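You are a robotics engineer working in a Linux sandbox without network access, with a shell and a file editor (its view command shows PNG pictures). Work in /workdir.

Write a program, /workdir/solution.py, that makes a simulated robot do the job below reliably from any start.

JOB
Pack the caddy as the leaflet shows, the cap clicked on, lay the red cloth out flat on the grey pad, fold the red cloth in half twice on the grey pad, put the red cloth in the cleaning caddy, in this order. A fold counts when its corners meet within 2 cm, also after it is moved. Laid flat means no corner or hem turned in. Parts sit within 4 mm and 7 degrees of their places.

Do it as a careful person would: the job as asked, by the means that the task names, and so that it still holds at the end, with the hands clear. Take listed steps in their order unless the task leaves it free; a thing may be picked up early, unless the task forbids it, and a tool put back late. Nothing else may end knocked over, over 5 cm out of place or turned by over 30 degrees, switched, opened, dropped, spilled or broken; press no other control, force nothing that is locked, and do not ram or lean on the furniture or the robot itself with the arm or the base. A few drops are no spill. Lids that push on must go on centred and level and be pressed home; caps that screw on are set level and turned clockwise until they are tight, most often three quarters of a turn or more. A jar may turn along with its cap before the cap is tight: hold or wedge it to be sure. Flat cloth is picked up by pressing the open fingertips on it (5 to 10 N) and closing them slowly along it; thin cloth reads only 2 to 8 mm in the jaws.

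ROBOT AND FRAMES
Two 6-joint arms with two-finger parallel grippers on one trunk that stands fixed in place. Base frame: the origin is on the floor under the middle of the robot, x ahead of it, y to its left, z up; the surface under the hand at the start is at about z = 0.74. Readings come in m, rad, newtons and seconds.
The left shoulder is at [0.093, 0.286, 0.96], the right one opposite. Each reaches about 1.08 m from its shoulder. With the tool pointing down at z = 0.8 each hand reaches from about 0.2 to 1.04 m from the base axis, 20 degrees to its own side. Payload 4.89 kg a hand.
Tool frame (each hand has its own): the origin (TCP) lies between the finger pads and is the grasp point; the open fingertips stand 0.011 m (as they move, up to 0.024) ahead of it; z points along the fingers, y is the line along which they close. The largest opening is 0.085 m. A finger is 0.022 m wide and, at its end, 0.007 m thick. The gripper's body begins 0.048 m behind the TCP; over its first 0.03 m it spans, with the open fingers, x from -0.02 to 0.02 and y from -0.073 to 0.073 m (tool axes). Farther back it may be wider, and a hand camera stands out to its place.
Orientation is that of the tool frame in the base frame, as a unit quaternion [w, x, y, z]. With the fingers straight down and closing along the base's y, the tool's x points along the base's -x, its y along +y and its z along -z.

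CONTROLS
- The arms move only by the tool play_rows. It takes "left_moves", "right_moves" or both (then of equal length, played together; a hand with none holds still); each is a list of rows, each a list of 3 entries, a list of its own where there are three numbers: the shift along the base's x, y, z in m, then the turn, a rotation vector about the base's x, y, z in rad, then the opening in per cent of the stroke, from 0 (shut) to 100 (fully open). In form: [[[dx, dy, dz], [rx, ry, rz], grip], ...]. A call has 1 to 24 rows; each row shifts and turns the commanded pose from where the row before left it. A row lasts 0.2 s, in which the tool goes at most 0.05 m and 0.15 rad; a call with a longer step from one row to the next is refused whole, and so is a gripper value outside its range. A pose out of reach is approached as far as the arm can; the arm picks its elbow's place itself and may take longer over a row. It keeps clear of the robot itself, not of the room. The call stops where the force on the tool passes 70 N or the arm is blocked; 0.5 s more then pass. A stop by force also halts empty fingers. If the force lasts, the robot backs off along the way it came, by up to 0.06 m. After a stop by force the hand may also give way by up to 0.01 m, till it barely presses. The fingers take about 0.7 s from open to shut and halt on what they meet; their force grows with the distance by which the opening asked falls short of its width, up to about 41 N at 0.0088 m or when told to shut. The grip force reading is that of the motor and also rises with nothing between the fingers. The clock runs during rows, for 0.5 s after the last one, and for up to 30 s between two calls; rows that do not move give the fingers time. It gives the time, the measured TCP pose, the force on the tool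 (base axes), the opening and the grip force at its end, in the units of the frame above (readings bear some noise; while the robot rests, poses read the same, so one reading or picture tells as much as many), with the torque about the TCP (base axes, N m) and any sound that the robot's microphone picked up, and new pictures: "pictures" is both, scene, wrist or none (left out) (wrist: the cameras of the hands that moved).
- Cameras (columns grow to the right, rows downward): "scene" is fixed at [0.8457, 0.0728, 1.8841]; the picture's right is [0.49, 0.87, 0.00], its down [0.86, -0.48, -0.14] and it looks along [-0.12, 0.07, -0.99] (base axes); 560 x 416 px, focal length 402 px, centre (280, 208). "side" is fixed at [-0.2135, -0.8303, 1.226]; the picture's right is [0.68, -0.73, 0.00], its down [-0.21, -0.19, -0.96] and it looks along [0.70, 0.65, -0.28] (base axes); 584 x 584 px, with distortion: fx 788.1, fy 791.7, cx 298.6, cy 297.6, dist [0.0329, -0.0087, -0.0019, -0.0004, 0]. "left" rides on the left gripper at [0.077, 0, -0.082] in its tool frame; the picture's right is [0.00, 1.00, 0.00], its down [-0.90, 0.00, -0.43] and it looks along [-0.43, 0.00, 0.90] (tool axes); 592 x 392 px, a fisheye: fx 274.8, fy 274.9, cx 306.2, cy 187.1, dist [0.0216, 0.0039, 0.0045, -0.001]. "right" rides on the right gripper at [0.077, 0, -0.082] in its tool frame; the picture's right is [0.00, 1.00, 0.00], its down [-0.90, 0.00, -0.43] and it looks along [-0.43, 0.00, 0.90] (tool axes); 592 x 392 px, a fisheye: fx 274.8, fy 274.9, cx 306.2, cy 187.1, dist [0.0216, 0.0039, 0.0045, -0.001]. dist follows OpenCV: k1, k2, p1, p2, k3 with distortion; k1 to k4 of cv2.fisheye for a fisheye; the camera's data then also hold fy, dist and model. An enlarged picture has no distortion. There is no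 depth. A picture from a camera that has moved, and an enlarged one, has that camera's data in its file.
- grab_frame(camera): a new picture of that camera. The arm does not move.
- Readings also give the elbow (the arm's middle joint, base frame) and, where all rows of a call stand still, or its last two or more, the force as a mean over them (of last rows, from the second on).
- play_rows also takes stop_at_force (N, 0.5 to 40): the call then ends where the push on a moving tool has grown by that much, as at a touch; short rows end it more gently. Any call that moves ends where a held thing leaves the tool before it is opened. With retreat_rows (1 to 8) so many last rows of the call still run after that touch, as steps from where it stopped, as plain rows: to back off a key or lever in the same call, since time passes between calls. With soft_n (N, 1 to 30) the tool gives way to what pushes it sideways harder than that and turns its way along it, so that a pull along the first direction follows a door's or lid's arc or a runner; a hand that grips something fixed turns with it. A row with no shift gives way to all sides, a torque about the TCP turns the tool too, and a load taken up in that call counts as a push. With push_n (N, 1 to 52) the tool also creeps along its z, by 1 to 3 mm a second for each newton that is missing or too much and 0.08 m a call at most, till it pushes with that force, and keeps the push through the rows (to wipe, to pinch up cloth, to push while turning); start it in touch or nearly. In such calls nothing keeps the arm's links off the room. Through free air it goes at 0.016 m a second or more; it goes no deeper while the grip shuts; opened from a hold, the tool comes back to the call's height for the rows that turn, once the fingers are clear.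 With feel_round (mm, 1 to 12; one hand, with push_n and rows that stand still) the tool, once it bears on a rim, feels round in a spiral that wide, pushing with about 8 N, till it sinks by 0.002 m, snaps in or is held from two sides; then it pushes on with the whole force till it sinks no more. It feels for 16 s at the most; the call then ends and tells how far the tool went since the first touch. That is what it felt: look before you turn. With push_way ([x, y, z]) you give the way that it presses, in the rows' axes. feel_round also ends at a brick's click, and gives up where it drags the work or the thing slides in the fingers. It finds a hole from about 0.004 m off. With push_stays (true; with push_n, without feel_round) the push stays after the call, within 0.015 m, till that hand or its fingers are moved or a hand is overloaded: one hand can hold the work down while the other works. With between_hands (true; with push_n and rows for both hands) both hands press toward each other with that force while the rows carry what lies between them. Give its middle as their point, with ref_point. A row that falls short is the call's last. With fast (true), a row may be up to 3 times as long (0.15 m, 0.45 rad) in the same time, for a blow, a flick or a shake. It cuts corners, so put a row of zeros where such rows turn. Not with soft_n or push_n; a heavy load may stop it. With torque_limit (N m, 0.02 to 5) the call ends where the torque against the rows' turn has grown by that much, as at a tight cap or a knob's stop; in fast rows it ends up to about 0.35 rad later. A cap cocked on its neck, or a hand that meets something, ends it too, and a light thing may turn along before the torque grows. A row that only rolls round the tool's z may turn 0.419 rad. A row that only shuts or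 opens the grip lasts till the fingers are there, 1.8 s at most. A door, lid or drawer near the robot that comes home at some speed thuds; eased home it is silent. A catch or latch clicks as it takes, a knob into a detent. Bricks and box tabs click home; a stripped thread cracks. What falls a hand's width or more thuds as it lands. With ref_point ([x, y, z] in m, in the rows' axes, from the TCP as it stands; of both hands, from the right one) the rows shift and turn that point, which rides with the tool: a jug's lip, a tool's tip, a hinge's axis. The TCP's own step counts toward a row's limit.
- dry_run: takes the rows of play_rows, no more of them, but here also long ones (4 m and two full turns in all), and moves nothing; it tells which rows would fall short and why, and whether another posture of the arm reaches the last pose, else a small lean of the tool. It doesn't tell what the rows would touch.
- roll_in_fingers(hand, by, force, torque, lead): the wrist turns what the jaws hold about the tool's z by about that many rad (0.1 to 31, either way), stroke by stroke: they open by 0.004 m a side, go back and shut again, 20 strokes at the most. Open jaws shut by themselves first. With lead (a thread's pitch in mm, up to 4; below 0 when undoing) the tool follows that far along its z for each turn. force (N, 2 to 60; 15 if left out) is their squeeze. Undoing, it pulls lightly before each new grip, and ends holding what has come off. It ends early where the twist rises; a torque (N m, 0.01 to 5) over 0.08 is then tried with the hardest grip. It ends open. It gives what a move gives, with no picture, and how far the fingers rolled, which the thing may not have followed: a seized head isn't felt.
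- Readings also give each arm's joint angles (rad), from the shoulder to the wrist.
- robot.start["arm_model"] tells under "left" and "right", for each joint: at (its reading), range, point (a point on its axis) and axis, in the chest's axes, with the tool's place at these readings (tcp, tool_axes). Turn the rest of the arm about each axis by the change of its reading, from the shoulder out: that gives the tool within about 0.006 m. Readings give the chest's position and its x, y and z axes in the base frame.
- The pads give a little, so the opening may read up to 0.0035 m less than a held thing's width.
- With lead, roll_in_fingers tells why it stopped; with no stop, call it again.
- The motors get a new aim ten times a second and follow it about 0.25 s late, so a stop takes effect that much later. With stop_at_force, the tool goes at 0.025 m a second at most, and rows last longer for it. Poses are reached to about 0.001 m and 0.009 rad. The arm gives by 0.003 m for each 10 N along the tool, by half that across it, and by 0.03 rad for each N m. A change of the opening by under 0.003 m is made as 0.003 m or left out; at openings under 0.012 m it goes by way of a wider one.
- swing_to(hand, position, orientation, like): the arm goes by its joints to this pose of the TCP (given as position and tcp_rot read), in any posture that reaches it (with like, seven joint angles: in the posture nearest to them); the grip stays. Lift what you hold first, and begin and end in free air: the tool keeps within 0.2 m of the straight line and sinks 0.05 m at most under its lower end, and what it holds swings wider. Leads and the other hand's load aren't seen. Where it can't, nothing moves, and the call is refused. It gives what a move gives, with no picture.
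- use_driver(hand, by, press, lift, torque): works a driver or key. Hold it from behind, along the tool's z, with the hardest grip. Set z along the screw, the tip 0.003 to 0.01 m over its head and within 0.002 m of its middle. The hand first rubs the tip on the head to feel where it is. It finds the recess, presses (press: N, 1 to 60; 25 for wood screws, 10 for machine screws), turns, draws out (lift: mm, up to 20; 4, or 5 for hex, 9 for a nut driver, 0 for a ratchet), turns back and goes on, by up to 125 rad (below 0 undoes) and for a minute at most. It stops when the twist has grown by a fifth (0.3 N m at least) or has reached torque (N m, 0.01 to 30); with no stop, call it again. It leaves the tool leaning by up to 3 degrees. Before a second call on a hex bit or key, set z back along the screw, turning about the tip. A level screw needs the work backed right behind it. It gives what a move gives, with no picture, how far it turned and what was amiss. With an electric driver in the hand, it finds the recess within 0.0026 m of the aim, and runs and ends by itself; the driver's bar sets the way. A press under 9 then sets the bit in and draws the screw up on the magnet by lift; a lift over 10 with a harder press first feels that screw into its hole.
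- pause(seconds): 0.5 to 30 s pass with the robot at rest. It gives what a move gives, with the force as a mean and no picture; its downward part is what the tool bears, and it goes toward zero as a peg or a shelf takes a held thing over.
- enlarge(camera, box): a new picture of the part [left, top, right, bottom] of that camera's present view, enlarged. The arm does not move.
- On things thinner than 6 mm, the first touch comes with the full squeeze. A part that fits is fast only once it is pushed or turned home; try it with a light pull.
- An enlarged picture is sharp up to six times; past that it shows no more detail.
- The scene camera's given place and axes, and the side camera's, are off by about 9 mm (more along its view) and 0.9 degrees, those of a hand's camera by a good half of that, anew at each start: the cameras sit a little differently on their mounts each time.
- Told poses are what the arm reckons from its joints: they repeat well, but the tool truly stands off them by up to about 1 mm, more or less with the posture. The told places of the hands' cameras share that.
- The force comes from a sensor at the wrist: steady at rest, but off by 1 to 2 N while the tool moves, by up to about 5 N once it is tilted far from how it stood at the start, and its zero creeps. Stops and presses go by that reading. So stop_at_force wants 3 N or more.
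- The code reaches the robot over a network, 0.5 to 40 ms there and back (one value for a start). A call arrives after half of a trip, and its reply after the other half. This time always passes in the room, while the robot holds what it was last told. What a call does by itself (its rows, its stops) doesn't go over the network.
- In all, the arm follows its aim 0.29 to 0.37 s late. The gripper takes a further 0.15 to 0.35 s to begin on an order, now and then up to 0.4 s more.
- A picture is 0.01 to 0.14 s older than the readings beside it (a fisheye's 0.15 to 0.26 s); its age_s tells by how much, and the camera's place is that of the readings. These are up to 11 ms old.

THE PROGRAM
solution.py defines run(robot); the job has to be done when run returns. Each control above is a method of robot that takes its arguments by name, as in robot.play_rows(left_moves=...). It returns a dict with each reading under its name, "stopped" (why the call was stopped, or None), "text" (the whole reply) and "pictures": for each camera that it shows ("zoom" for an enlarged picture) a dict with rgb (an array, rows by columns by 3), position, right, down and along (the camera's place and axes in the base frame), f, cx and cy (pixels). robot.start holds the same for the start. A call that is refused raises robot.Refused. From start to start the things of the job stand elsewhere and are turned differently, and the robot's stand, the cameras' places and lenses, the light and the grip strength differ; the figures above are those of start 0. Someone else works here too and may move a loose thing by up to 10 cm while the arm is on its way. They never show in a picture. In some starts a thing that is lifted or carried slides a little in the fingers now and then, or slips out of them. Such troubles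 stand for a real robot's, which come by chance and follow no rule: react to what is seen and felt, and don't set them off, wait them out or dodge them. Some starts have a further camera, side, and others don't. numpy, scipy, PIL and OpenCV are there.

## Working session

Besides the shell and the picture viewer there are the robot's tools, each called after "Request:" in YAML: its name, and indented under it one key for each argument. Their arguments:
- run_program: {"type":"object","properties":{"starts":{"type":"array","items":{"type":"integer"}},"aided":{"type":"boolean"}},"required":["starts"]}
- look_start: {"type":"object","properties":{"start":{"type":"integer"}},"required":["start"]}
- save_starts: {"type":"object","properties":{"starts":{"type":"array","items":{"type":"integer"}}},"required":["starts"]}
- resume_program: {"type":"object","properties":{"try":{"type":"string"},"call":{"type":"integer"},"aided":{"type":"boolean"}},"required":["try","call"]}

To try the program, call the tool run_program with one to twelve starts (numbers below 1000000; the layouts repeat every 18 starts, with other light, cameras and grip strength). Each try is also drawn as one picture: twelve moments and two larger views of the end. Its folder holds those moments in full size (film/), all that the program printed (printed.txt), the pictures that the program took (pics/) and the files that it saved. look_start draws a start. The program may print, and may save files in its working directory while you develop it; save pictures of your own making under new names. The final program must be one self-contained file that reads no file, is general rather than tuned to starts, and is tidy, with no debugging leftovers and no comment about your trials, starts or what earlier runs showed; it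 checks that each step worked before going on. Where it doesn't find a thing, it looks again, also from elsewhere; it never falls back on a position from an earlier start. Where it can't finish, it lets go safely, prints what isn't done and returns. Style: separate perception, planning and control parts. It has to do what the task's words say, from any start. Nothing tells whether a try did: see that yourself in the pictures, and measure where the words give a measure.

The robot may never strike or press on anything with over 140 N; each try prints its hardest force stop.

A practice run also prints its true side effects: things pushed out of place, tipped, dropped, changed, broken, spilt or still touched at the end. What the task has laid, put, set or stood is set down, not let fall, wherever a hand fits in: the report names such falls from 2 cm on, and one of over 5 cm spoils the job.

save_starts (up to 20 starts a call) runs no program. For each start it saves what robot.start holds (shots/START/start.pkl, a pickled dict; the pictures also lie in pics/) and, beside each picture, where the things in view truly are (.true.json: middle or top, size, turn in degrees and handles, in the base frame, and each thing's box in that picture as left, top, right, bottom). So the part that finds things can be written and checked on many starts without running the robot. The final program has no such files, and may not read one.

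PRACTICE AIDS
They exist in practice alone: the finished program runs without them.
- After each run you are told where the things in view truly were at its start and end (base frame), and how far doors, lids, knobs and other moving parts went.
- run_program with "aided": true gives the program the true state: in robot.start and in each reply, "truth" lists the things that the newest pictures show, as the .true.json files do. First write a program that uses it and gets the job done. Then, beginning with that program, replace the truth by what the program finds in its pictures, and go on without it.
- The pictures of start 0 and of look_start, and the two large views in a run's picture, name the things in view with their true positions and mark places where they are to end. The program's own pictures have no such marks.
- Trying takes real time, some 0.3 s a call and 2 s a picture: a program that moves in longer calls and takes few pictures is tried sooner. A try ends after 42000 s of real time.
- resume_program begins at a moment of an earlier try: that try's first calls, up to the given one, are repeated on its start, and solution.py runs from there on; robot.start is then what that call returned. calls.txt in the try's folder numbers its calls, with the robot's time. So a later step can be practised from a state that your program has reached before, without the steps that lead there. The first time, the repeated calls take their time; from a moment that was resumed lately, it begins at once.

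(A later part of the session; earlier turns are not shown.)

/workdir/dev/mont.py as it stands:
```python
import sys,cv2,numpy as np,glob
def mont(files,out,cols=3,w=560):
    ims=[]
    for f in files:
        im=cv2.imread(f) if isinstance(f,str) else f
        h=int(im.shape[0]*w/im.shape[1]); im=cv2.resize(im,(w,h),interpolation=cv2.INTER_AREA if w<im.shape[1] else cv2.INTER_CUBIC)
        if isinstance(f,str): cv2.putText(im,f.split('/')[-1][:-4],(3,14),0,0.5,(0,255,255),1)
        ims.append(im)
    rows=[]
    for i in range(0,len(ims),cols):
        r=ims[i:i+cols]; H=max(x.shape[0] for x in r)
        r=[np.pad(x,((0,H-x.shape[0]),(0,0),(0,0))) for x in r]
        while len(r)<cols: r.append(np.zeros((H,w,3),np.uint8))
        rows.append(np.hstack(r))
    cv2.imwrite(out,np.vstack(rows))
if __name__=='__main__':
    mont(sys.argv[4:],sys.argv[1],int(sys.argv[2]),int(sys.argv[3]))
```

```bash
cd /workdir/dev; cat src/70_ctl.py; cat dbg.py v_.py var.py build.py
```

```text
# ======================================================================================
# Control: the robot's motions and senses
# ======================================================================================

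ROW_SHIFT, ROW_TURN, ROWS_PER_CALL = 0.046, 0.144, 24
PATIENCE = 4000.0  # s after which no new attempt is begun
PARKING = {"left": Pose([0.45, 0.5, 1.05], tool_axes()), "right": Pose([0.45, -0.5, 1.05], tool_axes())}


def other_hand(hand):
    return HANDS[hand == HANDS[0]]


class Rig:
    """Keeps the newest readings, turns poses into rows and takes the pictures."""

    def __init__(self, robot, room):
        self.robot, self.room = robot, room
        self.reading = robot.start
        chest = np.array(robot.start["chest position"])
        self.arms = {h: ArmModel(robot.start["arm_model"][h], chest) for h in HANDS}
        self.cameras = {name: Camera(name, robot.start["pictures"][name],
                                     self.pose(name) if name in HANDS else None)
                        for name in HANDS + ("scene",)}
        self.asked = {h: self.gap(h) for h in HANDS}
        self.loads = dict.fromkeys(HANDS)
        self.still = True

    def pose(self, hand):
        w, x, y, z = self.reading[hand + "_tcp_rot"]
        return Pose(self.reading[hand + "_position"], Rotation.from_quat([x, y, z, w]).as_matrix())

    def gap(self, hand):
        return self.reading[hand + "_finger_gap"]

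    def force(self, hand):
        return np.array(self.reading[hand + "_wrist_force"])

    def squeeze(self, hand):
        return self.reading[hand + "_grip_force"]

    def heard(self, *sounds):
        return any(line.startswith("heard") and sound in line
                   for line in self.reading["text"].splitlines() for sound in sounds)

    def attempts(self, count):
        """Counts attempts, as long as there is time for them."""
        return itertools.takewhile(lambda _: self.reading["time_s"] < PATIENCE, range(count))

    def balls(self, hand):
        return self.arms[hand].balls(self.pose(hand), self.gap(hand))

    def play(self, paths, gaps=None, **options):
        """Plays one row for each pose of the hands' paths; tells whether a touch ended it."""
        count = len(next(iter(paths.values())))
        gaps = {h: np.broadcast_to((gaps or {}).get(h, self.asked[h]), count) for h in paths}
        last = {h: self.pose(h) for h in paths}
        for hand, path in paths.items():
            if not all(self.arms[hand].reaches(pose, 0.001) for pose in path):
                raise Trouble("the %s hand cannot reach along its path" % hand)
        for first in range(0, count, ROWS_PER_CALL):
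            moves = {}
            for hand, path in paths.items():
                rows = []
                for i in range(first, min(first + ROWS_PER_CALL, count)):
                    self.asked[hand] = float(np.clip(gaps[hand][i], 0.0, STROKE))
                    rows.append([(path[i].p - last[hand].p).tolist(),
                                 turn_between(last[hand].R, path[i].R).tolist(),
                                 100.0 * self.asked[hand] / STROKE])
                    last[hand] = path[i]
                moves[hand + "_moves"] = rows
            try:
                self.reading, self.still = self.robot.play_rows(**moves, **options), False
            except self.robot.Refused as refusal:
                raise Trouble("the robot refused a move: %s" % refusal) from refusal
            played(self, paths, count, options)  #D
            reason = self.reading["stopped"]
            if reason and ("as much as was asked" in reason
                           or "feel_round" in options and "left the tool" not in reason):
                return True
            if reason or "out of reach" in self.reading["text"]:
                raise Stopped(reason or "a pose was out of reach")
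        return False

    def move(self, goals, gaps=None, step=ROW_SHIFT, **options):
        """Moves the hands together along straight lines through their lists of poses."""
        goals = {h: [self.pose(h)] + (g if isinstance(g, list) else [g]) for h, g in goals.items()}
        paths = {h: [] for h in goals}
        for leg in range(1, len(next(iter(goals.values())))):
            count = 1
            for poses in goals.values():
                a, b = poses[leg - 1], poses[leg]
                count = max(count, math.ceil(np.linalg.norm(b.p - a.p) / step),
                            math.ceil(np.linalg.norm(turn_between(a.R, b.R)) / ROW_TURN))
            for hand, poses in goals.items():
                paths[hand] += [poses[leg - 1].toward(poses[leg], (i + 1) / count)
                                for i in range(count)]
        return self.play(paths, gaps, **options)

    def grip(self, gaps, rows=1, **options):
        """Takes the fingers to these openings, in so many rows."""
        return self.play({h: [self.pose(h)] * rows for h in gaps},
                         {h: np.linspace(self.asked[h], g, rows + 1)[1:] for h, g in gaps.items()},
                         **options)

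    def travel(self, hand, goal, gap=None):
        """Takes the hand, with what it holds, round the obstacles to the goal."""
        widest = max(self.gap(hand), gap or 0.0)
        other = self.balls(other_hand(hand))
        if ball_gap(self.arms[hand].balls(goal, self.gap(hand) if gap is None else gap), other) < -0.008:
            raise Trouble("the hands are in each other's way")
        route = plan_route(self.arms[hand], self.pose(hand), goal, widest, self.room, other, self.loads[hand])
        self.move({hand: route}, None if gap is None else {hand: gap})

    def parked(self, hand):
        return np.linalg.norm(self.pose(hand).p - PARKING[hand].p) < 0.01

    def park(self, *hands):
        """Takes the hands out of each other's way and out of the scene camera's view."""
        for hand in sorted(hands or HANDS, key=lambda h: self.pose(h).p[0]):
            if not self.parked(hand):
                self.travel(hand, PARKING[hand])

    def rest(self, seconds=0.5):
        self.reading, self.still = self.robot.pause(seconds=seconds), True

    def view(self, camera, take, key):
        if not self.still:
            self.rest()
        balls = [self.balls(hand) for hand in HANDS if hand != camera]
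        if camera in HANDS:
            tool, own = self.pose(camera), placed_balls(self.pose(camera), self.gap(camera))
            balls.append(own[tool.inverse().apply(own[:, :3])[:, 2] > -0.06])
        blockers = np.vstack(balls) + [0.0, 0.0, 0.0, 0.002]
        reply = take()
        pictured(self, camera, reply)  #D
        return View(self.cameras[camera], reply["pictures"][key], blockers)

    def look(self, camera):
        return self.view(camera, lambda: self.robot.grab_frame(camera=camera), camera)

    def zoom(self, camera, point, size):
        """An enlarged view that is about this high (m) at the point."""
        own = self.cameras[camera]
        eye = (self.pose(camera) @ own.mount if camera in HANDS else own.mount) @ own.correction
        shape = np.array([1.0, 1.0]) if camera in HANDS else own.lens.size / own.lens.size[1]
        half = min(own.lens.f[0] * math.atan(size / 2 / np.linalg.norm(point - eye.p)), 190.0) * shape
        middle = np.clip(own.lens.pixels(eye.inverse().apply(point)), half, own.lens.size - half)
        box = [int(v) for v in np.concatenate([middle - half, middle + half])]
        return self.view(camera, lambda: self.robot.enlarge(camera=camera, box=box), "zoom")
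import pickle, time, traceback
np.set_printoptions(precision=4, suppress=True, linewidth=170)
T0 = time.time(); TRUE = {}; NPIC = [0]; LASTPIC = [0]
def log(*a):
    with open('log.txt', 'a') as f: print(*a, file=f)
def keep(name, obj): pickle.dump(obj, open(name + '.pkl', 'wb'))
def note(reply):
    for t in reply.get('truth', []) or []:
        TRUE[t['name'], 'centre' in t] = t
def truth(name, centre=True): return TRUE.get((name, centre))
def pictured(rig, cam, reply):
    note(reply); NPIC[0] += 1; LASTPIC[0] = next(iter(reply["pictures"].values()))
LIMIT = [700]
def played(rig, paths, count, options):
    r = rig.reading
    if time.time() - T0 > LIMIT[0]: raise RuntimeError('time limit')
    extra = [l[:170] for l in r['text'].split('\n') if l.strip() and not l.startswith(('left_', 'right_', 'chest', 'time_s', 'left joints', 'right joints', 'stopped', 'truth'))]
    log('    t%.1f' % r['time_s'], count, {k: v for k, v in options.items() if k != 'push_way'} or '', *['%s %s gap %.1f gf %.0f F %s' % (h[0], rig.pose(h).p, 1000 * rig.gap(h), r[h + '_grip_force'], rig.force(h).round(1)) for h in paths], 'STOP ' + r['stopped'][:130] if r['stopped'] else '', extra or '')
def off(rig, part, pose):
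    t = truth(part.name)
    if not t: return ''
    return 'err %s tilt %.1f/%s' % (((pose.p - t['centre']) * 1000).round(1), math.degrees(math.acos(min(1, abs(pose.R[2, 2])))), t.get('tilt'))
def caddy_off(rig, pose):
    t = truth('cleaning caddy')
    if not t: return ''
    return 'err %s yaw %.1f/%s' % (((pose.raised(0.021).p - t['centre']) * 1000).round(1), math.degrees(bearing(pose.R[:, 0])), t.get('yaw'))
def told(s):
    r = s.room
    log('overview caddy', caddy_off(s.rig, r.caddy), 'heap', r.heap and (r.heap.pose.p, r.heap.half), *['\n    %s %s' % (p.name, off(s.rig, p, q)) for p, q in r.loose.items()])
def where(rig, hand, part, tag):
    ld = rig.loads[hand]
    log('  at', tag, 'seat off', ((rig.pose(hand) @ ld[1]).p - rig.room.seat(part).p) * 1000 if ld else (rig.pose(hand).p - rig.room.seat(part).p) * 1000, 'T', rig.reading[hand + '_ft_torque'])
def checkpoint(rig, name):
    r = rig.room
    keep('cp_' + name, dict(cams={n: (c.correction.p, c.correction.R, c.gains) for n, c in rig.cameras.items()}, pad=(r.pad.p, r.pad.R), outline=r.outline, brink=r.brink, **({'caddy': (r.caddy.p, r.caddy.R)} if r.caddy else {}), packed=[p.name for p in r.packed], t=rig.reading['time_s']))
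    log('CHECKPOINT', name, 't', rig.reading['time_s'], 'pics', NPIC[0], 'real', round(time.time() - T0))
def resumed(robot, cp):
    """rig for a resumed run; cp is a checkpoint pickle"""
    d = pickle.load(open(cp, 'rb'))
    robot.start['pictures'] = {}
    for n in HANDS + ('scene',):
        r = robot.grab_frame(camera=n); note(r); robot.start['pictures'][n] = r['pictures'][n]
    room = Room(); rig = Rig(robot, room); survey = Survey(rig, room)
    for n, (p, R, g) in d['cams'].items():
        rig.cameras[n].correction = Pose(p, R); rig.cameras[n].gains = g
    room.pad = Pose(*d['pad']); room.packed = {p for p in PARTS if p.name in d['packed']}
    scene = View(rig.cameras['scene'], robot.start['pictures']['scene'], np.vstack([rig.balls(h) for h in HANDS]))
    room.outline = d.get('outline', None)
    if room.outline is None: room.outline = spot_table(scene, room.pad)
    room.brink = d.get('brink', 0.192)
    room.leaflet = spot_leaflet(scene, room.pad); room.caddy = Pose(*d['caddy']) if 'caddy' in d else Caddy.spot(scene, room.table)
    for h in HANDS:
        if rig.gap(h) < 0.008: rig.asked[h] = 0.0
    return room, rig, survey
NSHEET = [0]
def true_corners(rig):
    t = truth('red cloth')
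    return (np.array(t['own_corners']), t['lies_open']) if t and 'own_corners' in t else (np.zeros((0, 3)), 0)
def sheet_seen(rig, S, tag=''):
    tc, opened = true_corners(rig); NSHEET[0] += 1
    im = np.clip(S.rgb * 200 / np.percentile(S.rgb[S.mask > 0], 95), 0, 255).astype(np.uint8).copy()
    cv2.polylines(im, [S.plan.cell(S.outline).round().astype(np.int32)], True, (255, 255, 0), 1)
    im = np.ascontiguousarray(im.transpose(1, 0, 2)[::-1, ::-1]); H, W = im.shape[:2]
    def px(p): c = S.plan.cell(p); return (int(W - 1 - c[1]), int(H - 1 - c[0]))
    for e, col in zip(S.hems(), [(0, 255, 0), (255, 160, 0), (60, 60, 255)]): cv2.polylines(im, [np.array([px(p) for p in e.line], np.int32)], False, col, 2)
    keep('sheet%02d' % NSHEET[0], dict(rgb=S.rgb.astype(np.float16), seen=S.seen, origin=S.plan.origin, z=S.plan.z, true=tc, eye=S.eye))
    for p in tc: cv2.circle(im, px(p), 4, (0, 255, 255), 2)
    cv2.putText(im, '%s %.0f%% true %.0f t%.0f' % (tag, 100 * S.share, 100 * opened if opened <= 1.5 else opened, rig.reading['time_s']), (5, 22), 0, 0.7, (255, 255, 0), 2)
    cv2.imwrite('sheet%02d.png' % NSHEET[0], im[..., ::-1])
    log('SHEET', NSHEET[0], tag, 'area %.3f' % S.share, 'true', opened, (1000 * tc).round().astype(int).tolist(), 'hems', ['%.0f/%.0f' % (1000 * e.length, 1000 * e.merit) for e in S.hems()], 't%.0f' % rig.reading['time_s'], 'real', round(time.time() - T0))
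def side_shot(rig, p, size=0.5):
    try:
        r = rig.robot.grab_frame(camera='side') if 'side' not in SIDE else None
        if r: SIDE['side'] = r['pictures']['side']
        q = SIDE['side']; L = Lens(q); e = told_pose(q); u = L.pixels(e.inverse().apply(p)); h = L.f[0] * size / 2 / np.linalg.norm(p - e.p)
        u = np.clip(u, h, L.size - h); r = rig.robot.enlarge(camera='side', box=[int(v) for v in (*(u - h), *(u + h))]); note(r); return r
    except Exception as ex:
        r = rig.robot.grab_frame(camera='scene'); note(r); return r
SIDE = {}
def tips_vs_corners(rig, hands):
    tc, _ = true_corners(rig); out = []
    for h in hands:
        tip = rig.pose(h) @ Pose([0, 0, 0.024])
        if len(tc):
            k = np.linalg.norm(tc - tip.p, axis=1).argmin(); out.append('%s gap %.1f gf %.0f corner%d in tool %s' % (h[0], 1000 * rig.gap(h), rig.squeeze(h), k, (1000 * tip.inverse().apply(tc[k])).round(0)))
        else: out.append('%s gap %.1f gf %.0f' % (h[0], 1000 * rig.gap(h), rig.squeeze(h)))
    return out
def pinched(rig, holds):
    log('  PINCHED', ['%s gap %.1f gf %.0f' % (h[0], 1000 * rig.gap(h), rig.squeeze(h)) for h in holds])
def planned(f, c):
    log('  PLAN cost %.1f way %s' % (c.cost, c.way.round(1)), 'FLIP' * getattr(c, 'flip', 0), *['%s %s yaw %.2f lean %.2f draw %.0f -> %s swing %.2f lean %.2f' % (h[0], x.p.round(3), x.yaw, np.linalg.norm(x.tilt), 1000 * x.draw, c.end[h].p.round(3), c.end[h].yaw - x.yaw, np.linalg.norm(c.end[h].tilt)) for h, x in c.start.items()])
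    fn = 'sheet%02d.png' % f.shown if hasattr(f, 'shown') else None
    if fn:
        im = cv2.imread(fn); H, W = im.shape[:2]
        def px(p): q = f.sheet.plan.cell(p); return (int(W - 1 - q[1]), int(H - 1 - q[0]))
        for x in c.start.values():
            o = x.opened().p
            for s in (1, -1): cv2.line(im, px(o + s * 0.024 * x.line + 0.011 * heading(x.yaw)), px(o + s * 0.024 * x.line - 0.011 * heading(x.yaw)), (255, 0, 255), 5)
        cv2.imwrite(fn, im)
def hung(rig, span):
    m = (rig.pose('left').p + rig.pose('right').p) / 2; m = m if m[0] > 0.5 else rig.room.pad.p
    r = side_shot(rig, at_height(m, (m[2] + 0.74) / 2), 0.55 if m[2] > 1 else 0.4); NSHEET[0] += 1
    cv2.imwrite('sheet%02d.png' % NSHEET[0], next(iter(r['pictures'].values()))['rgb'][..., ::-1])
    log('  HUNG span %.3f' % span, *tips_vs_corners(rig, HANDS), [rig.force(h).round(1) for h in HANDS])
NTIP = [0]; TIPS = [True]
def tipshot(rig, hands, tag, dz=0.0, size=0.09):
    if not TIPS[0]: return
    for h in hands:
        p = rig.pose(h).apply([0, 0, 0.022]) + dz * UP
        rig.zoom(h, p, size); NTIP[0] += 1
        cv2.imwrite('tip%02d_%03d_%s_%s.png' % (NSHEET[0], NTIP[0], h[0], tag), LASTPIC[0]['rgb'][..., ::-1])
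def keep_shot(tag):
    NTIP[0] += 1; cv2.imwrite('tip%02d_%03d_%s.png' % (NSHEET[0], NTIP[0], tag), LASTPIC[0]['rgb'][..., ::-1])
def corners_now(rig, tag):
    rig.rest(); note(rig.robot.grab_frame(camera='scene')); tc, o = true_corners(rig)
    log('  CORNERS', tag, 't%.0f' % rig.reading['time_s'], o, (tc * 1000).round().astype(int).tolist()); return tc
def quad_seen(f, tag):
    sheet = f.inspect(); q = Quad(sheet); sheet_seen(f.rig, sheet, tag); f.sheet = sheet; f.shown = NSHEET[0]
    log('  QUAD', (q.corners[:, :2] * 1000).round().astype(int).tolist(), 'len', (q.lengths * 1000).round(), 'blunt', (q.blunt * 1000).round(), 'ragged %.0f' % (1000 * q.ragged))
    return q
def balance(rig, h):
    q = rig.pose(h); F = rig.force(h); T = np.array(rig.reading[h + '_ft_torque'])
    return 'F %.1f off %.0f z %.4f' % (F[2], 1000 * (T @ q.R[:, 0]) / -max(F[2], 1), q.apply([0, 0, finger_reach(rig.gap(h))])[2])
def corner_spread(rig):
    tc, o = true_corners(rig); d = cdist(tc, tc)
    return 'pairs 01 %.0f 12 %.0f 23 %.0f 30 %.0f 02 %.0f 13 %.0f' % tuple(1000 * d[a, b] for a, b in ((0, 1), (1, 2), (2, 3), (3, 0), (0, 2), (1, 3)))
def shot(rig, tag, p=None, size=0.3):
    rig.rest(); r = side_shot(rig, rig.room.pad.p + 0.03 * UP if p is None else p, size); NTIP[0] += 1
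    cv2.imwrite('tip%02d_%03d_side_%s.png' % (NSHEET[0], NTIP[0], tag), next(iter(r['pictures'].values()))['rgb'][..., ::-1])
    tc, o = true_corners(rig); log('  SHOT', tag, o, (tc * 1000).round().astype(int).tolist(), truth('red cloth').get('top_z'), ['%s gap %.1f gf %.0f' % (h[0], 1000 * rig.gap(h), rig.squeeze(h)) for h in HANDS])
def inspected(f, sheet):
    sheet_seen(f.rig, sheet); f.sheet = sheet; f.shown = NSHEET[0]
    try:
        q = Quad(sheet)
        log('  QUAD', (q.corners[:, :2] * 1000).round().astype(int).tolist(), 'len', (q.lengths * 1000).round(), 'blunt', (q.blunt * 1000).round(), 'ragged %.0f' % (1000 * q.ragged))
    except Exception as e: log('  QUAD failed', e)
def debug_start(robot):
    import os, re
    note(robot.start); cwd = os.getcwd(); m = re.search(r'start(\d+)', cwd)
    key = np.round(robot.start['pictures']['scene']['position'], 4).tolist()
    n = min(KEYS, key=lambda k: np.linalg.norm(np.array(KEYS[k]) - key)) if KEYS else -1
    LIMIT[0] = TIME_LIMIT
    log('START', n, cwd, key)
KEYS, VARIANTS, TIME_LIMIT = {}, {}, 1300
KEYS, VARIANTS, TIME_LIMIT = {}, {}, 9000
"""var.py 'python dict of start -> variant' [limit]: writes v_.py"""
import sys,pickle,numpy as np
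V=eval(sys.argv[1]); K={n:np.round(pickle.load(open(f'/workdir/shots/{n}/start.pkl','rb'))['pictures']['scene']['position'],4).tolist() for n in V}
open('/workdir/dev/v_.py','w').write('KEYS, VARIANTS, TIME_LIMIT = %r, %r, %s\n'%(K,V,sys.argv[2] if len(sys.argv)>2 else 1300))
import glob,sys,os
D=os.path.dirname(os.path.abspath(__file__))
def source(): return "\n\n".join(open(f).read().rstrip()+"\n" for f in sorted(glob.glob(D+'/src/*.py')))
def clean(): return ''.join(l for l in source().splitlines(True) if not l.rstrip().endswith('#D'))
if __name__=='__main__':
    s=source()
    open(D+'/lib.py','w').write(s)
    open(D+'/clean.py','w').write(clean())
    if sys.argv[1:]==['final']: s=clean(); sys.argv[1:]=[]
    for extra in sys.argv[1:]:
        s+="\n\n"+open(extra).read()
    compile(s,'solution.py','exec')
    open(D+'/../solution.py','w').write(s)
    print(len(s.splitlines()),'lines')
```

```bash
cd /workdir/dev; cat seq.py | head -40; python3 seq.py 050_start94; python3 seq.py 050_start102; cat t7.py
```

```text
import sys,re
for l in open('/workdir/runs/%s/log.txt'%sys.argv[1]):
    if l.startswith('SHEET'):
        m=re.match(r'SHEET (\d+) +area (\S+) true (\S+) (\[.*\]) hems (\[.*\]) t(\d+)',l); print('\nS%s a%s t%s'%(m[1],m[2][1:],m[6]),end=' ')
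    elif l.startswith('  QUAD') and 'len' in l: print(re.sub(r'\.|  +',' ',l[l.index('len'):].strip()).replace('  ',' '),end=' ')
    elif l.startswith('  PLAN'): print('PLAN'+('1' if l.count('yaw')==1 else '')+(' FLIP' if 'FLIP' in l else ''),end=' ')
    elif l.startswith('  HUNG'): print('span',l.split()[2],end=' ')
    elif l.startswith('  PINCHED'): print('p',re.findall(r'gap (\S+)',l),end=' ')
    elif l.startswith(('  SMOOTH','TROUBLE','CHECKPOINT','FOLD')): print(l.strip()[:90],end=' ')
CHECKPOINT begin t 77.7 pics 12 real 71 TROUBLE stopped in row 15 (left hand): the held thing left the tool; the commanded pose is CHECKPOINT bottle t 151.3 pics 29 real 159 CHECKPOINT cap t 223.5 pics 42 real 234 CHECKPOINT eraser t 301.0 pics 53 real 313 TROUBLE stopped in row 4 (right hand): the held thing left the tool; the commanded pose is CHECKPOINT brush t 375.1 pics 69 real 391 
S1 a.161 t379 len [212 65 225 79 ] blunt [28 5 1 7 ] ragged 24 PLAN FLIP p ['7.6', '4.6'] span 0.201 
S3 a.059 t421 len [ 99 66 109 60 ] blunt [0 0 0 9 ] ragged 11 
S4 a.260 t437 len [279 71 201 173 ] blunt [10 20 22 12 ] ragged 44 PLAN FLIP p ['4.6', '4.2'] span 0.239 
S6 a.132 t481 len [143 116 134 55 ] blunt [0 0 0 0 ] ragged 13 
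S7 a.273 t496 len [266 119 239 121 ] blunt [ 3 35 5 52 ] ragged 43 PLAN FLIP p ['4.2', '4.2'] span 0.272 
S9 a.205 t539 len [269 165 154 105 ] blunt [0 8 0 5 ] ragged 18 
S10 a.302 t555 len [329 160 267 61 ] blunt [ 4 35 46 8 ] ragged 36 PLAN FLIP p ['1.5', '1.9'] p ['4.6', '1.9'] span 0.126 
S12 a.042 t610 len [62 80 78 76 ] blunt [0 0 0 0 ] ragged 5 
S13 a.261 t628 len [325 99 246 107 ] blunt [34 1 26 12 ] ragged 31 PLAN FLIP p ['2.7', '3.0'] span 0.070 
S15 a.204 t689 len [263 106 190 109 ] blunt [12 3 19 40 ] ragged 37 PLAN1 p ['10.6'] 
S16 a.318 t730 len [233 165 219 114 ] blunt [19 33 33 3 ] ragged 25 PLAN p ['3.4', '1.9'] span 0.233 
S18 a.160 t768 len [359 147 204 596 ] blunt [0 4 0 0 ] ragged 24 
S19 a.379 t781 len [160 208 319 148 ] blunt [14 28 33 1 ] ragged 23 PLAN FLIP p ['2.7', '2.3'] span 0.116 
S21 a.130 t831 len [ 85 175 109 215 ] blunt [ 1 19 0 0 ] ragged 14 
S22 a.468 t846 len [212 198 230 215 ] blunt [ 8 19 19 8 ] ragged 64 PLAN p ['4.9', '1.9'] span 0.173 
S24 a.382 t893 len [263 219 239 245 ] blunt [ 5 19 0 0 ] ragged 104 
S25 a.724 t908 len [258 235 248 273 ] blunt [ 4 14 5 0 ] ragged 11 PLAN p ['1.9', '1.9'] span 0.133 
S27 a.351 t959 len [206 204 288 171 ] blunt [ 4 20 0 0 ] ragged 55 
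S28 a.710 t974 len [231 234 361 409 ] blunt [11 24 17 0 ] ragged 18 PLAN p ['1.9', '3.0'] span 0.108 
S30 a.155 t1024 len [145 146 200 124 ] blunt [8 3 5 0 ] ragged 35 
S31 a.478 t1038 len [169 261 221 198 ] blunt [12 13 0 23 ] ragged 35 PLAN p ['1.9', '1.9'] span 0.115 
S33 a.330 t1085 len [209 186 210 150 ] blunt [11 19 0 0 ] ragged 33 
S34 a.637 t1099 len [211 256 281 334 ] blunt [10 22 12 0 ] ragged 20 PLAN FLIP p ['2.7', '4.2'] span 0.078 
S36 a.088 t1145 len [116 223 31 135 ] blunt [ 0 21 1 0 ] ragged 7 
S37 a.290 t1162 len [144 215 194 174 ] blunt [30 59 3 23 ] ragged 52 PLAN FLIP p ['2.7', '2.7'] span 0.249 
S39 a.172 t1204 len [103 117 168 142 ] blunt [19 0 0 0 ] ragged 16 
S40 a.346 t1216 len [226 96 336 182 ] blunt [27 8 36 20 ] ragged 29 PLAN p ['2.7', '2.7'] span 0.239 
S42 a.199 t1253 len [ 81 121 203 179 ] blunt [1 0 0 0 ] ragged 14 
S43 a.399 t1270 len [278 59 361 201 ] blunt [32 4 24 29 ] ragged 34 PLAN FLIP p ['1.9', '2.3'] span 0.188 
S45 a.293 t1319 len [234 225 300 217 ] blunt [14 21 0 0 ] ragged 108 
S46 a.604 t1335 len [245 207 268 220 ] blunt [20 17 8 5 ] ragged 14 PLAN p ['4.6', '1.9'] span 0.124 
S48 a.280 t1382 len [198 221 236 208 ] blunt [13 0 0 0 ] ragged 10 
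S49 a.577 t1395 len [212 277 251 219 ] blunt [23 2 0 10 ] ragged 17 PLAN FLIP p ['2.7', '4.6'] span 0.240 
S51 a.230 t1432 len [ 92 176 188 181 ] blunt [33 7 0 9 ] ragged 27 
S52 a.387 t1446 len [255 103 265 241 ] blunt [ 5 4 0 48 ] ragged 25 PLAN p ['3.0', '6.5'] span 0.224 
S54 a.216 t1478 len [ 83 186 174 176 ] blunt [19 8 0 3 ] ragged 15 
S55 a.388 t1491 len [ 35 299 354 197 ] blunt [16 8 42 23 ] ragged 17 PLAN FLIP p ['2.7', '4.6'] span 0.067 
S57 a.042 t1531 len [ 37 87 53 129 ] blunt [0 3 0 0 ] ragged 7 
S58 a.225 t1546 len [258 35 287 141 ] blunt [17 0 0 14 ] ragged 19 PLAN1 p ['3.4'] 
S59 a.205 t1584 len [168 155 183 96 ] blunt [16 0 39 10 ] ragged 19 PLAN p ['2.3', '1.9'] span 0.232 
S61 a.228 t1631 len [150 163 158 148 ] blunt [3 1 0 5 ] ragged 15 
S62 a.470 t1644 len [229 187 308 158 ] blunt [22 2 21 17 ] ragged 15 PLAN FLIP p ['4.6', '2.7'] span 0.271 
S64 a.235 t1682 len [139 135 219 156 ] blunt [47 0 0 5 ] ragged 39 
S65 a.465 t1698 len [297 166 319 160 ] blunt [36 30 21 12 ] ragged 26 PLAN FLIP p ['3.0', '1.9'] span 0.332 
S67 a.236 t1736 len [ 57 154 300 236 ] blunt [ 2 30 0 0 ] ragged 24 
S68 a.484 t1752 len [315 148 330 167 ] blunt [59 39 29 31 ] ragged 40 PLAN p ['3.0', '2.3'] span 0.309 
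S70 a.313 t1789 len [167 156 263 149 ] blunt [25 0 0 16 ] ragged 23 
S71 a.501 t1805 len [243 222 359 146 ] blunt [21 32 39 24 ] ragged 28 PLAN p ['1.9', '3.0'] span 0.066 
S73 a.203 t1852 len [173 127 236 112 ] blunt [14 33 15 0 ] ragged 27 
S74 a.480 t1866 len [226 228 178 221 ] blunt [34 27 11 0 ] ragged 25 PLAN1 p ['2.3'] 
S75 a.322 t1910 len [130 197 363 176 ] blunt [ 5 68 10 41 ] ragged 55 PLAN p ['7.2', '3.4'] span 0.225 
S77 a.189 t1944 len [126 155 169 123 ] blunt [10 8 0 7 ] ragged 56 
S78 a.436 t1957 len [164 183 369 183 ] blunt [14 1 19 44 ] ragged 18 PLAN p ['2.7', '3.4'] span 0.236 
S80 a.242 t1992 len [391 307 32 104 ] blunt [ 0 48 3 0 ] ragged 84 
S81 a.492 t2005 len [291 254 344 38 ] blunt [26 7 25 1 ] ragged 32 PLAN p ['3.4', '2.7'] span 0.233 
S83 a.229 t2038 len [153 189 182 127 ] blunt [5 0 0 0 ] ragged 33 
S84 a.471 t2050 len [256 230 293 103 ] blunt [19 6 26 0 ] ragged 18 PLAN FLIP p ['1.9', '2.7'] span 0.174 
S86 a.069 t2099 len [ 71 120 72 94 ] blunt [0 0 0 0 ] ragged 10 
S87 a.387 t2113 len [295 225 259 40 ] blunt [ 5 25 4 9 ] ragged 16 PLAN p ['2.7', '4.2'] span 0.221 
S89 a.250 t2156 len [198 384 407 183 ] blunt [10 9 0 1 ] ragged 81 
S90 a.573 t2170 len [215 234 272 213 ] blunt [35 18 9 7 ] ragged 42 PLAN p ['3.4', '3.4'] span 0.152 
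S92 a.125 t2215 len [186 203 151 103 ] blunt [ 0 21 1 0 ] ragged 41 
S93 a.573 t2230 len [238 210 281 183 ] blunt [ 4 11 4 14 ] ragged 24 PLAN CHECKPOINT begin t 75.3 pics 12 real 74 CHECKPOINT bottle t 150.8 pics 26 real 168 CHECKPOINT cap t 221.4 pics 39 real 256 CHECKPOINT eraser t 300.0 pics 50 real 337 CHECKPOINT brush t 345.4 pics 60 real 389 
S1 a.194 t349 len [190 97 226 105 ] blunt [42 1 34 5 ] ragged 32 PLAN p ['6.5', '3.7'] span 0.181 
S3 a.063 t392 len [ 36 105 103 79 ] blunt [0 0 0 2 ] ragged 14 
S4 a.287 t409 len [274 182 195 168 ] blunt [15 19 0 16 ] ragged 74 PLAN FLIP p ['6.8', '2.4'] span 0.212 
S6 a.082 t450 len [113 71 104 71 ] blunt [0 0 0 0 ] ragged 6 
S7 a.300 t465 len [118 216 216 208 ] blunt [35 10 0 27 ] ragged 35 PLAN p ['2.4', '2.7'] span 0.142 
S9 a.301 t509 len [156 295 246 159 ] blunt [10 0 0 0 ] ragged 15 
S10 a.480 t524 len [180 230 232 214 ] blunt [22 7 0 13 ] ragged 26 PLAN p ['3.1', '2.0'] span 0.186 
S12 a.587 t572 len [283 224 298 245 ] blunt [11 1 0 0 ] ragged 20 
S13 a.638 t586 len [289 188 290 198 ] blunt [7 3 0 0 ] ragged 8 
S14 a.974 t614 len [289 288 296 294 ] blunt [5 1 6 3 ] ragged 6 CHECKPOINT flat t 614.5 pics 82 real 1587 PLAN p ['2.0', '2.4'] 
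S15 a.463 t662 len [294 147 296 150 ] blunt [0 1 4 0 ] ragged 3 FOLD 1 pairs 01 18 12 286 23 13 30 292 02 296 13 283 CHECKPOINT fold1 t 662.5 pics 83 real 1743 p ['2.4'] 
S16 a.308 t682 len [188 147 200 150 ] blunt [0 2 3 0 ] ragged 9 
S17 a.258 t705 len [148 155 149 148 ] blunt [3 7 6 5 ] ragged 6 
S18 a.258 t705 len [148 155 149 148 ] blunt [3 7 6 5 ] ragged 6 FOLD 2 pairs 01 15 12 19 23 11 30 12 02 7 13 22 CHECKPOINT fold2 t 705.0 pics 89 real 1899 
S19 a.211 t726 len [149 126 147 122 ] blunt [2 7 0 0 ] ragged 6 p ['3.1'] p ['3.1'] TROUBLE afresh the fingers did not catch all plies 
S20 a.209 t776 len [148 125 147 120 ] blunt [2 6 0 0 ] ragged 6 PLAN FLIP p ['4.8', '3.1'] span 0.093 
S22 a.039 t813 len [90 52 95 38 ] blunt [3 3 1 0 ] ragged 3 
S23 a.243 t829 len [141 154 147 144 ] blunt [6 7 4 9 ] ragged 8 PLAN p ['4.1', '4.1'] span 0.115 
S25 a.074 t867 len [104 152 26 177 ] blunt [15 30 0 0 ] ragged 26 
S26 a.228 t882 len [222 128 184 102 ] blunt [ 7 14 0 33 ] ragged 30 PLAN FLIP p ['3.7', '2.7'] span 0.211 
S28 a.131 t922 len [151 83 172 102 ] blunt [0 4 1 0 ] ragged 21 
S29 a.288 t940 len [218 127 290 139 ] blunt [69 1 13 21 ] ragged 62 PLAN p ['5.4', '4.1'] span 0.219 
S31 a.139 t981 len [159 142 114 85 ] blunt [ 0 11 0 17 ] ragged 14 
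S32 a.331 t997 len [128 178 323 220 ] blunt [ 1 56 10 35 ] ragged 57 PLAN FLIP p ['2.4', '2.4'] span 0.254 
S34 a.468 t1036 len [253 196 359 200 ] blunt [0 7 0 0 ] ragged 23 
S35 a.657 t1052 len [285 207 297 211 ] blunt [ 3 30 0 8 ] ragged 21 PLAN p ['2.7', '2.0'] span 0.119 
S37 a.465 t1099 len [254 214 297 248 ] blunt [ 1 25 7 0 ] ragged 13 
S38 a.647 t1112 len [258 302 236 222 ] blunt [ 2 34 9 0 ] ragged 19 PLAN p ['2.0', '2.4'] span 0.106 
S40 a.319 t1159 len [171 337 376 218 ] blunt [76 3 0 24 ] ragged 68 
S41 a.496 t1173 len [186 321 263 207 ] blunt [32 15 0 9 ] ragged 35 PLAN p ['2.0', '2.0'] span 0.152 
S43 a.522 t1219 len [286 225 280 260 ] blunt [16 35 3 0 ] ragged 22 
S44 a.722 t1233 len [282 270 332 426 ] blunt [20 32 1 0 ] ragged 20 PLAN FLIP p ['2.0', '2.4'] span 0.167 
S46 a.437 t1285 len [259 164 180 248 ] blunt [33 25 19 4 ] ragged 24 
S47 a.574 t1300 len [246 226 237 210 ] blunt [34 19 6 5 ] ragged 24 PLAN p ['2.0', '2.7'] span 0.129 
S49 a.434 t1346 len [258 181 238 203 ] blunt [20 1 0 0 ] ragged 44 
S50 a.642 t1361 len [262 357 281 194 ] blunt [22 4 0 8 ] ragged 30 PLAN FLIP p ['2.0', '2.0'] span 0.148 
S52 a.388 t1404 len [247 204 246 174 ] blunt [ 9 10 0 10 ] ragged 9 
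S53 a.542 t1419 len [251 152 246 262 ] blunt [17 1 6 6 ] ragged 17 PLAN FLIP p ['2.7', '2.4'] span 0.236 
S55 a.289 t1452 len [146 235 176 197 ] blunt [16 1 0 0 ] ragged 53 
S56 a.487 t1464 len [266 288 289 116 ] blunt [ 4 18 30 0 ] ragged 60 PLAN p ['2.7', '2.7'] span 0.237 
S58 a.290 t1496 len [147 190 130 214 ] blunt [14 2 37 0 ] ragged 31 
S59 a.444 t1509 len [109 215 348 242 ] blunt [19 26 9 33 ] ragged 28 PLAN1 p ['2.4'] 
S60 a.462 t1550 len [258 150 305 177 ] blunt [38 33 12 16 ] ragged 30 PLAN FLIP p ['4.1', '2.4'] span 0.229 
S62 a.288 t1585 len [226 380 411 94 ] blunt [39 4 0 0 ] ragged 24 
S63 a.488 t1597 len [241 217 312 150 ] blunt [35 6 37 0 ] ragged 29 PLAN FLIP p ['2.0', '2.4'] span 0.101 
S65 a.304 t1643 len [183 152 260 189 ] blunt [14 25 49 0 ] ragged 38 
S66 a.482 t1658 len [205 214 221 205 ] blunt [12 27 0 0 ] ragged 20 PLAN FLIP p ['2.4', '2.0'] span 0.109 
S68 a.358 t1702 len [247 254 274 120 ] blunt [21 3 0 0 ] ragged 14 
S69 a.515 t1715 len [251 175 245 194 ] blunt [24 2 1 6 ] ragged 17 PLAN FLIP p ['5.1', '7.5'] span 0.179 
S71 a.398 t1784 len [283 183 275 183 ] blunt [10 12 0 0 ] ragged 9 
S72 a.567 t1799 len [285 177 257 196 ] blunt [17 14 9 4 ] ragged 13 PLAN FLIP p ['2.7', '2.4'] span 0.205 
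S74 a.410 t1842 len [270 233 327 144 ] blunt [14 9 0 0 ] ragged 28 
S75 a.648 t1856 len [284 204 293 199 ] blunt [20 14 8 14 ] ragged 15 PLAN p ['2.0', '5.1'] span 0.113 
S77 a.361 t1904 len [204 192 230 202 ] blunt [ 4 24 1 0 ] ragged 19 
S78 a.524 t1919 len [207 252 225 188 ] blunt [ 4 25 16 13 ] ragged 20 PLAN p ['2.4', '2.0'] span 0.145 
S80 a.486 t1963 len [275 142 305 239 ] blunt [ 2 21 0 0 ] ragged 42 
S81 a.719 t1978 len [287 201 281 257 ] blunt [ 3 23 10 0 ] ragged 20 PLAN FLIP p ['2.0', '2.4'] span 0.190 
S83 a.573 t2023 len [275 203 299 226 ] blunt [17 9 0 0 ] ragged 15 
S84 a.587 t2038 len [278 177 293 184 ] blunt [14 7 0 0 ] ragged 10 
S85 a.972 t2066 len [286 292 295 298 ] blunt [12 6 16 4 ] ragged 12 SMOOTH right [ 0.921  -0.1797  0.7466] [0.0159 0.0076 0.0156 0.0063] 
S86 a.901 t2094 len [279 278 284 287 ] blunt [13 3 10 0 ] ragged 9 PLAN FLIP p ['2.0', '2.0'] span 0.194 
S88 a.600 t2144 len [286 163 310 261 ] blunt [ 1 12 1 0 ] ragged 23 
S89 a.606 t2158 len [289 185 289 181 ] blunt [ 1 14 0 0 ] ragged 11 
S90 a.985 t2189 len [290 295 295 295 ] blunt [ 1 13 2 13 ] ragged 11 SMOOTH right [ 0.6284 -0.1829  0.7466] [0.0049 0.0146 0.0014 0.0157] 
S91 a.991 t2217 len [295 295 295 292 ] blunt [ 0 14 1 7 ] ragged 11 PLAN p ['2.0', '2.0'] span 0.214 
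S93 a.720 t2266 len [298 243 286 264 ] blunt [9 1 0 0 ] ragged 34 
S94 a.708 t2280 len [296 212 289 210 ] blunt [8 2 0 0 ] ragged 6 
S95 a.996 t2308 len [295 295 293 299 ] blunt [5 1 6 5 ] ragged 6 CHECKPOINT flat t 2308.2 pics 209 real 8570 PLAN p ['2.4', '2.4'] 
S96 a.461 t2359 len [294 146 294 150 ] blunt [0 0 1 0 ] ragged 3 FOLD 1 pairs 01 5 12 294 23 8 30 287 02 294 13 287 CHECKPOINT fold1 t 2359.2 pics 210 real 8789 p ['2.4'] 
S97 a.318 t2379 len [217 146 186 150 ] blunt [0 1 1 0 ] ragged 12 import pickle,numpy as np
R=[r for r in pickle.load(open('/tmp/rows.pkl','rb')) if r[7] is not None]
def cls(r):
    if r[2]!='hem': return r[2]
    return 'hem%s%s'%('<16' if r[3]<0.16 else '<20' if r[3]<0.2 else '<26' if r[3]<0.26 else '>26',' near' if r[5] and r[1]>1 else '')
for folded in (False,True):
  for lo,hi in ((0,0.3),(0.3,0.45),(0.45,0.6),(0.6,0.9)):
    print('folded' if folded else 'fresh',lo,hi)
    for c in sorted(set(map(cls,R))):
        Q=[r for r in R if cls(r)==c and lo<=r[6]<hi and r[11]==folded]
        if Q: print('   %-12s n %2d  share %.2f -> %.2f  togo %.1f (%s) span %.2f'%(c,len(Q),np.mean([r[6] for r in Q]),np.mean([r[7] for r in Q]),np.mean([r[8] or 12 for r in Q]),' '.join(str(r[8]) for r in Q[:16]),np.mean([r[9] for r in Q])))
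```

```bash
cd /workdir/dev; R=../runs/050_start94; Q=../runs/050_start102; python3 mont.py ../v/a.png 4 450 $R/sheet25.png $R/sheet28.png $R/sheet31.png $R/sheet34.png $R/sheet46.png $R/sheet49.png $Q/sheet35.png $Q/sheet38.png $Q/sheet44.png $Q/sheet47.png $Q/sheet50.png $Q/sheet53.png
```

```text
(no output)
```

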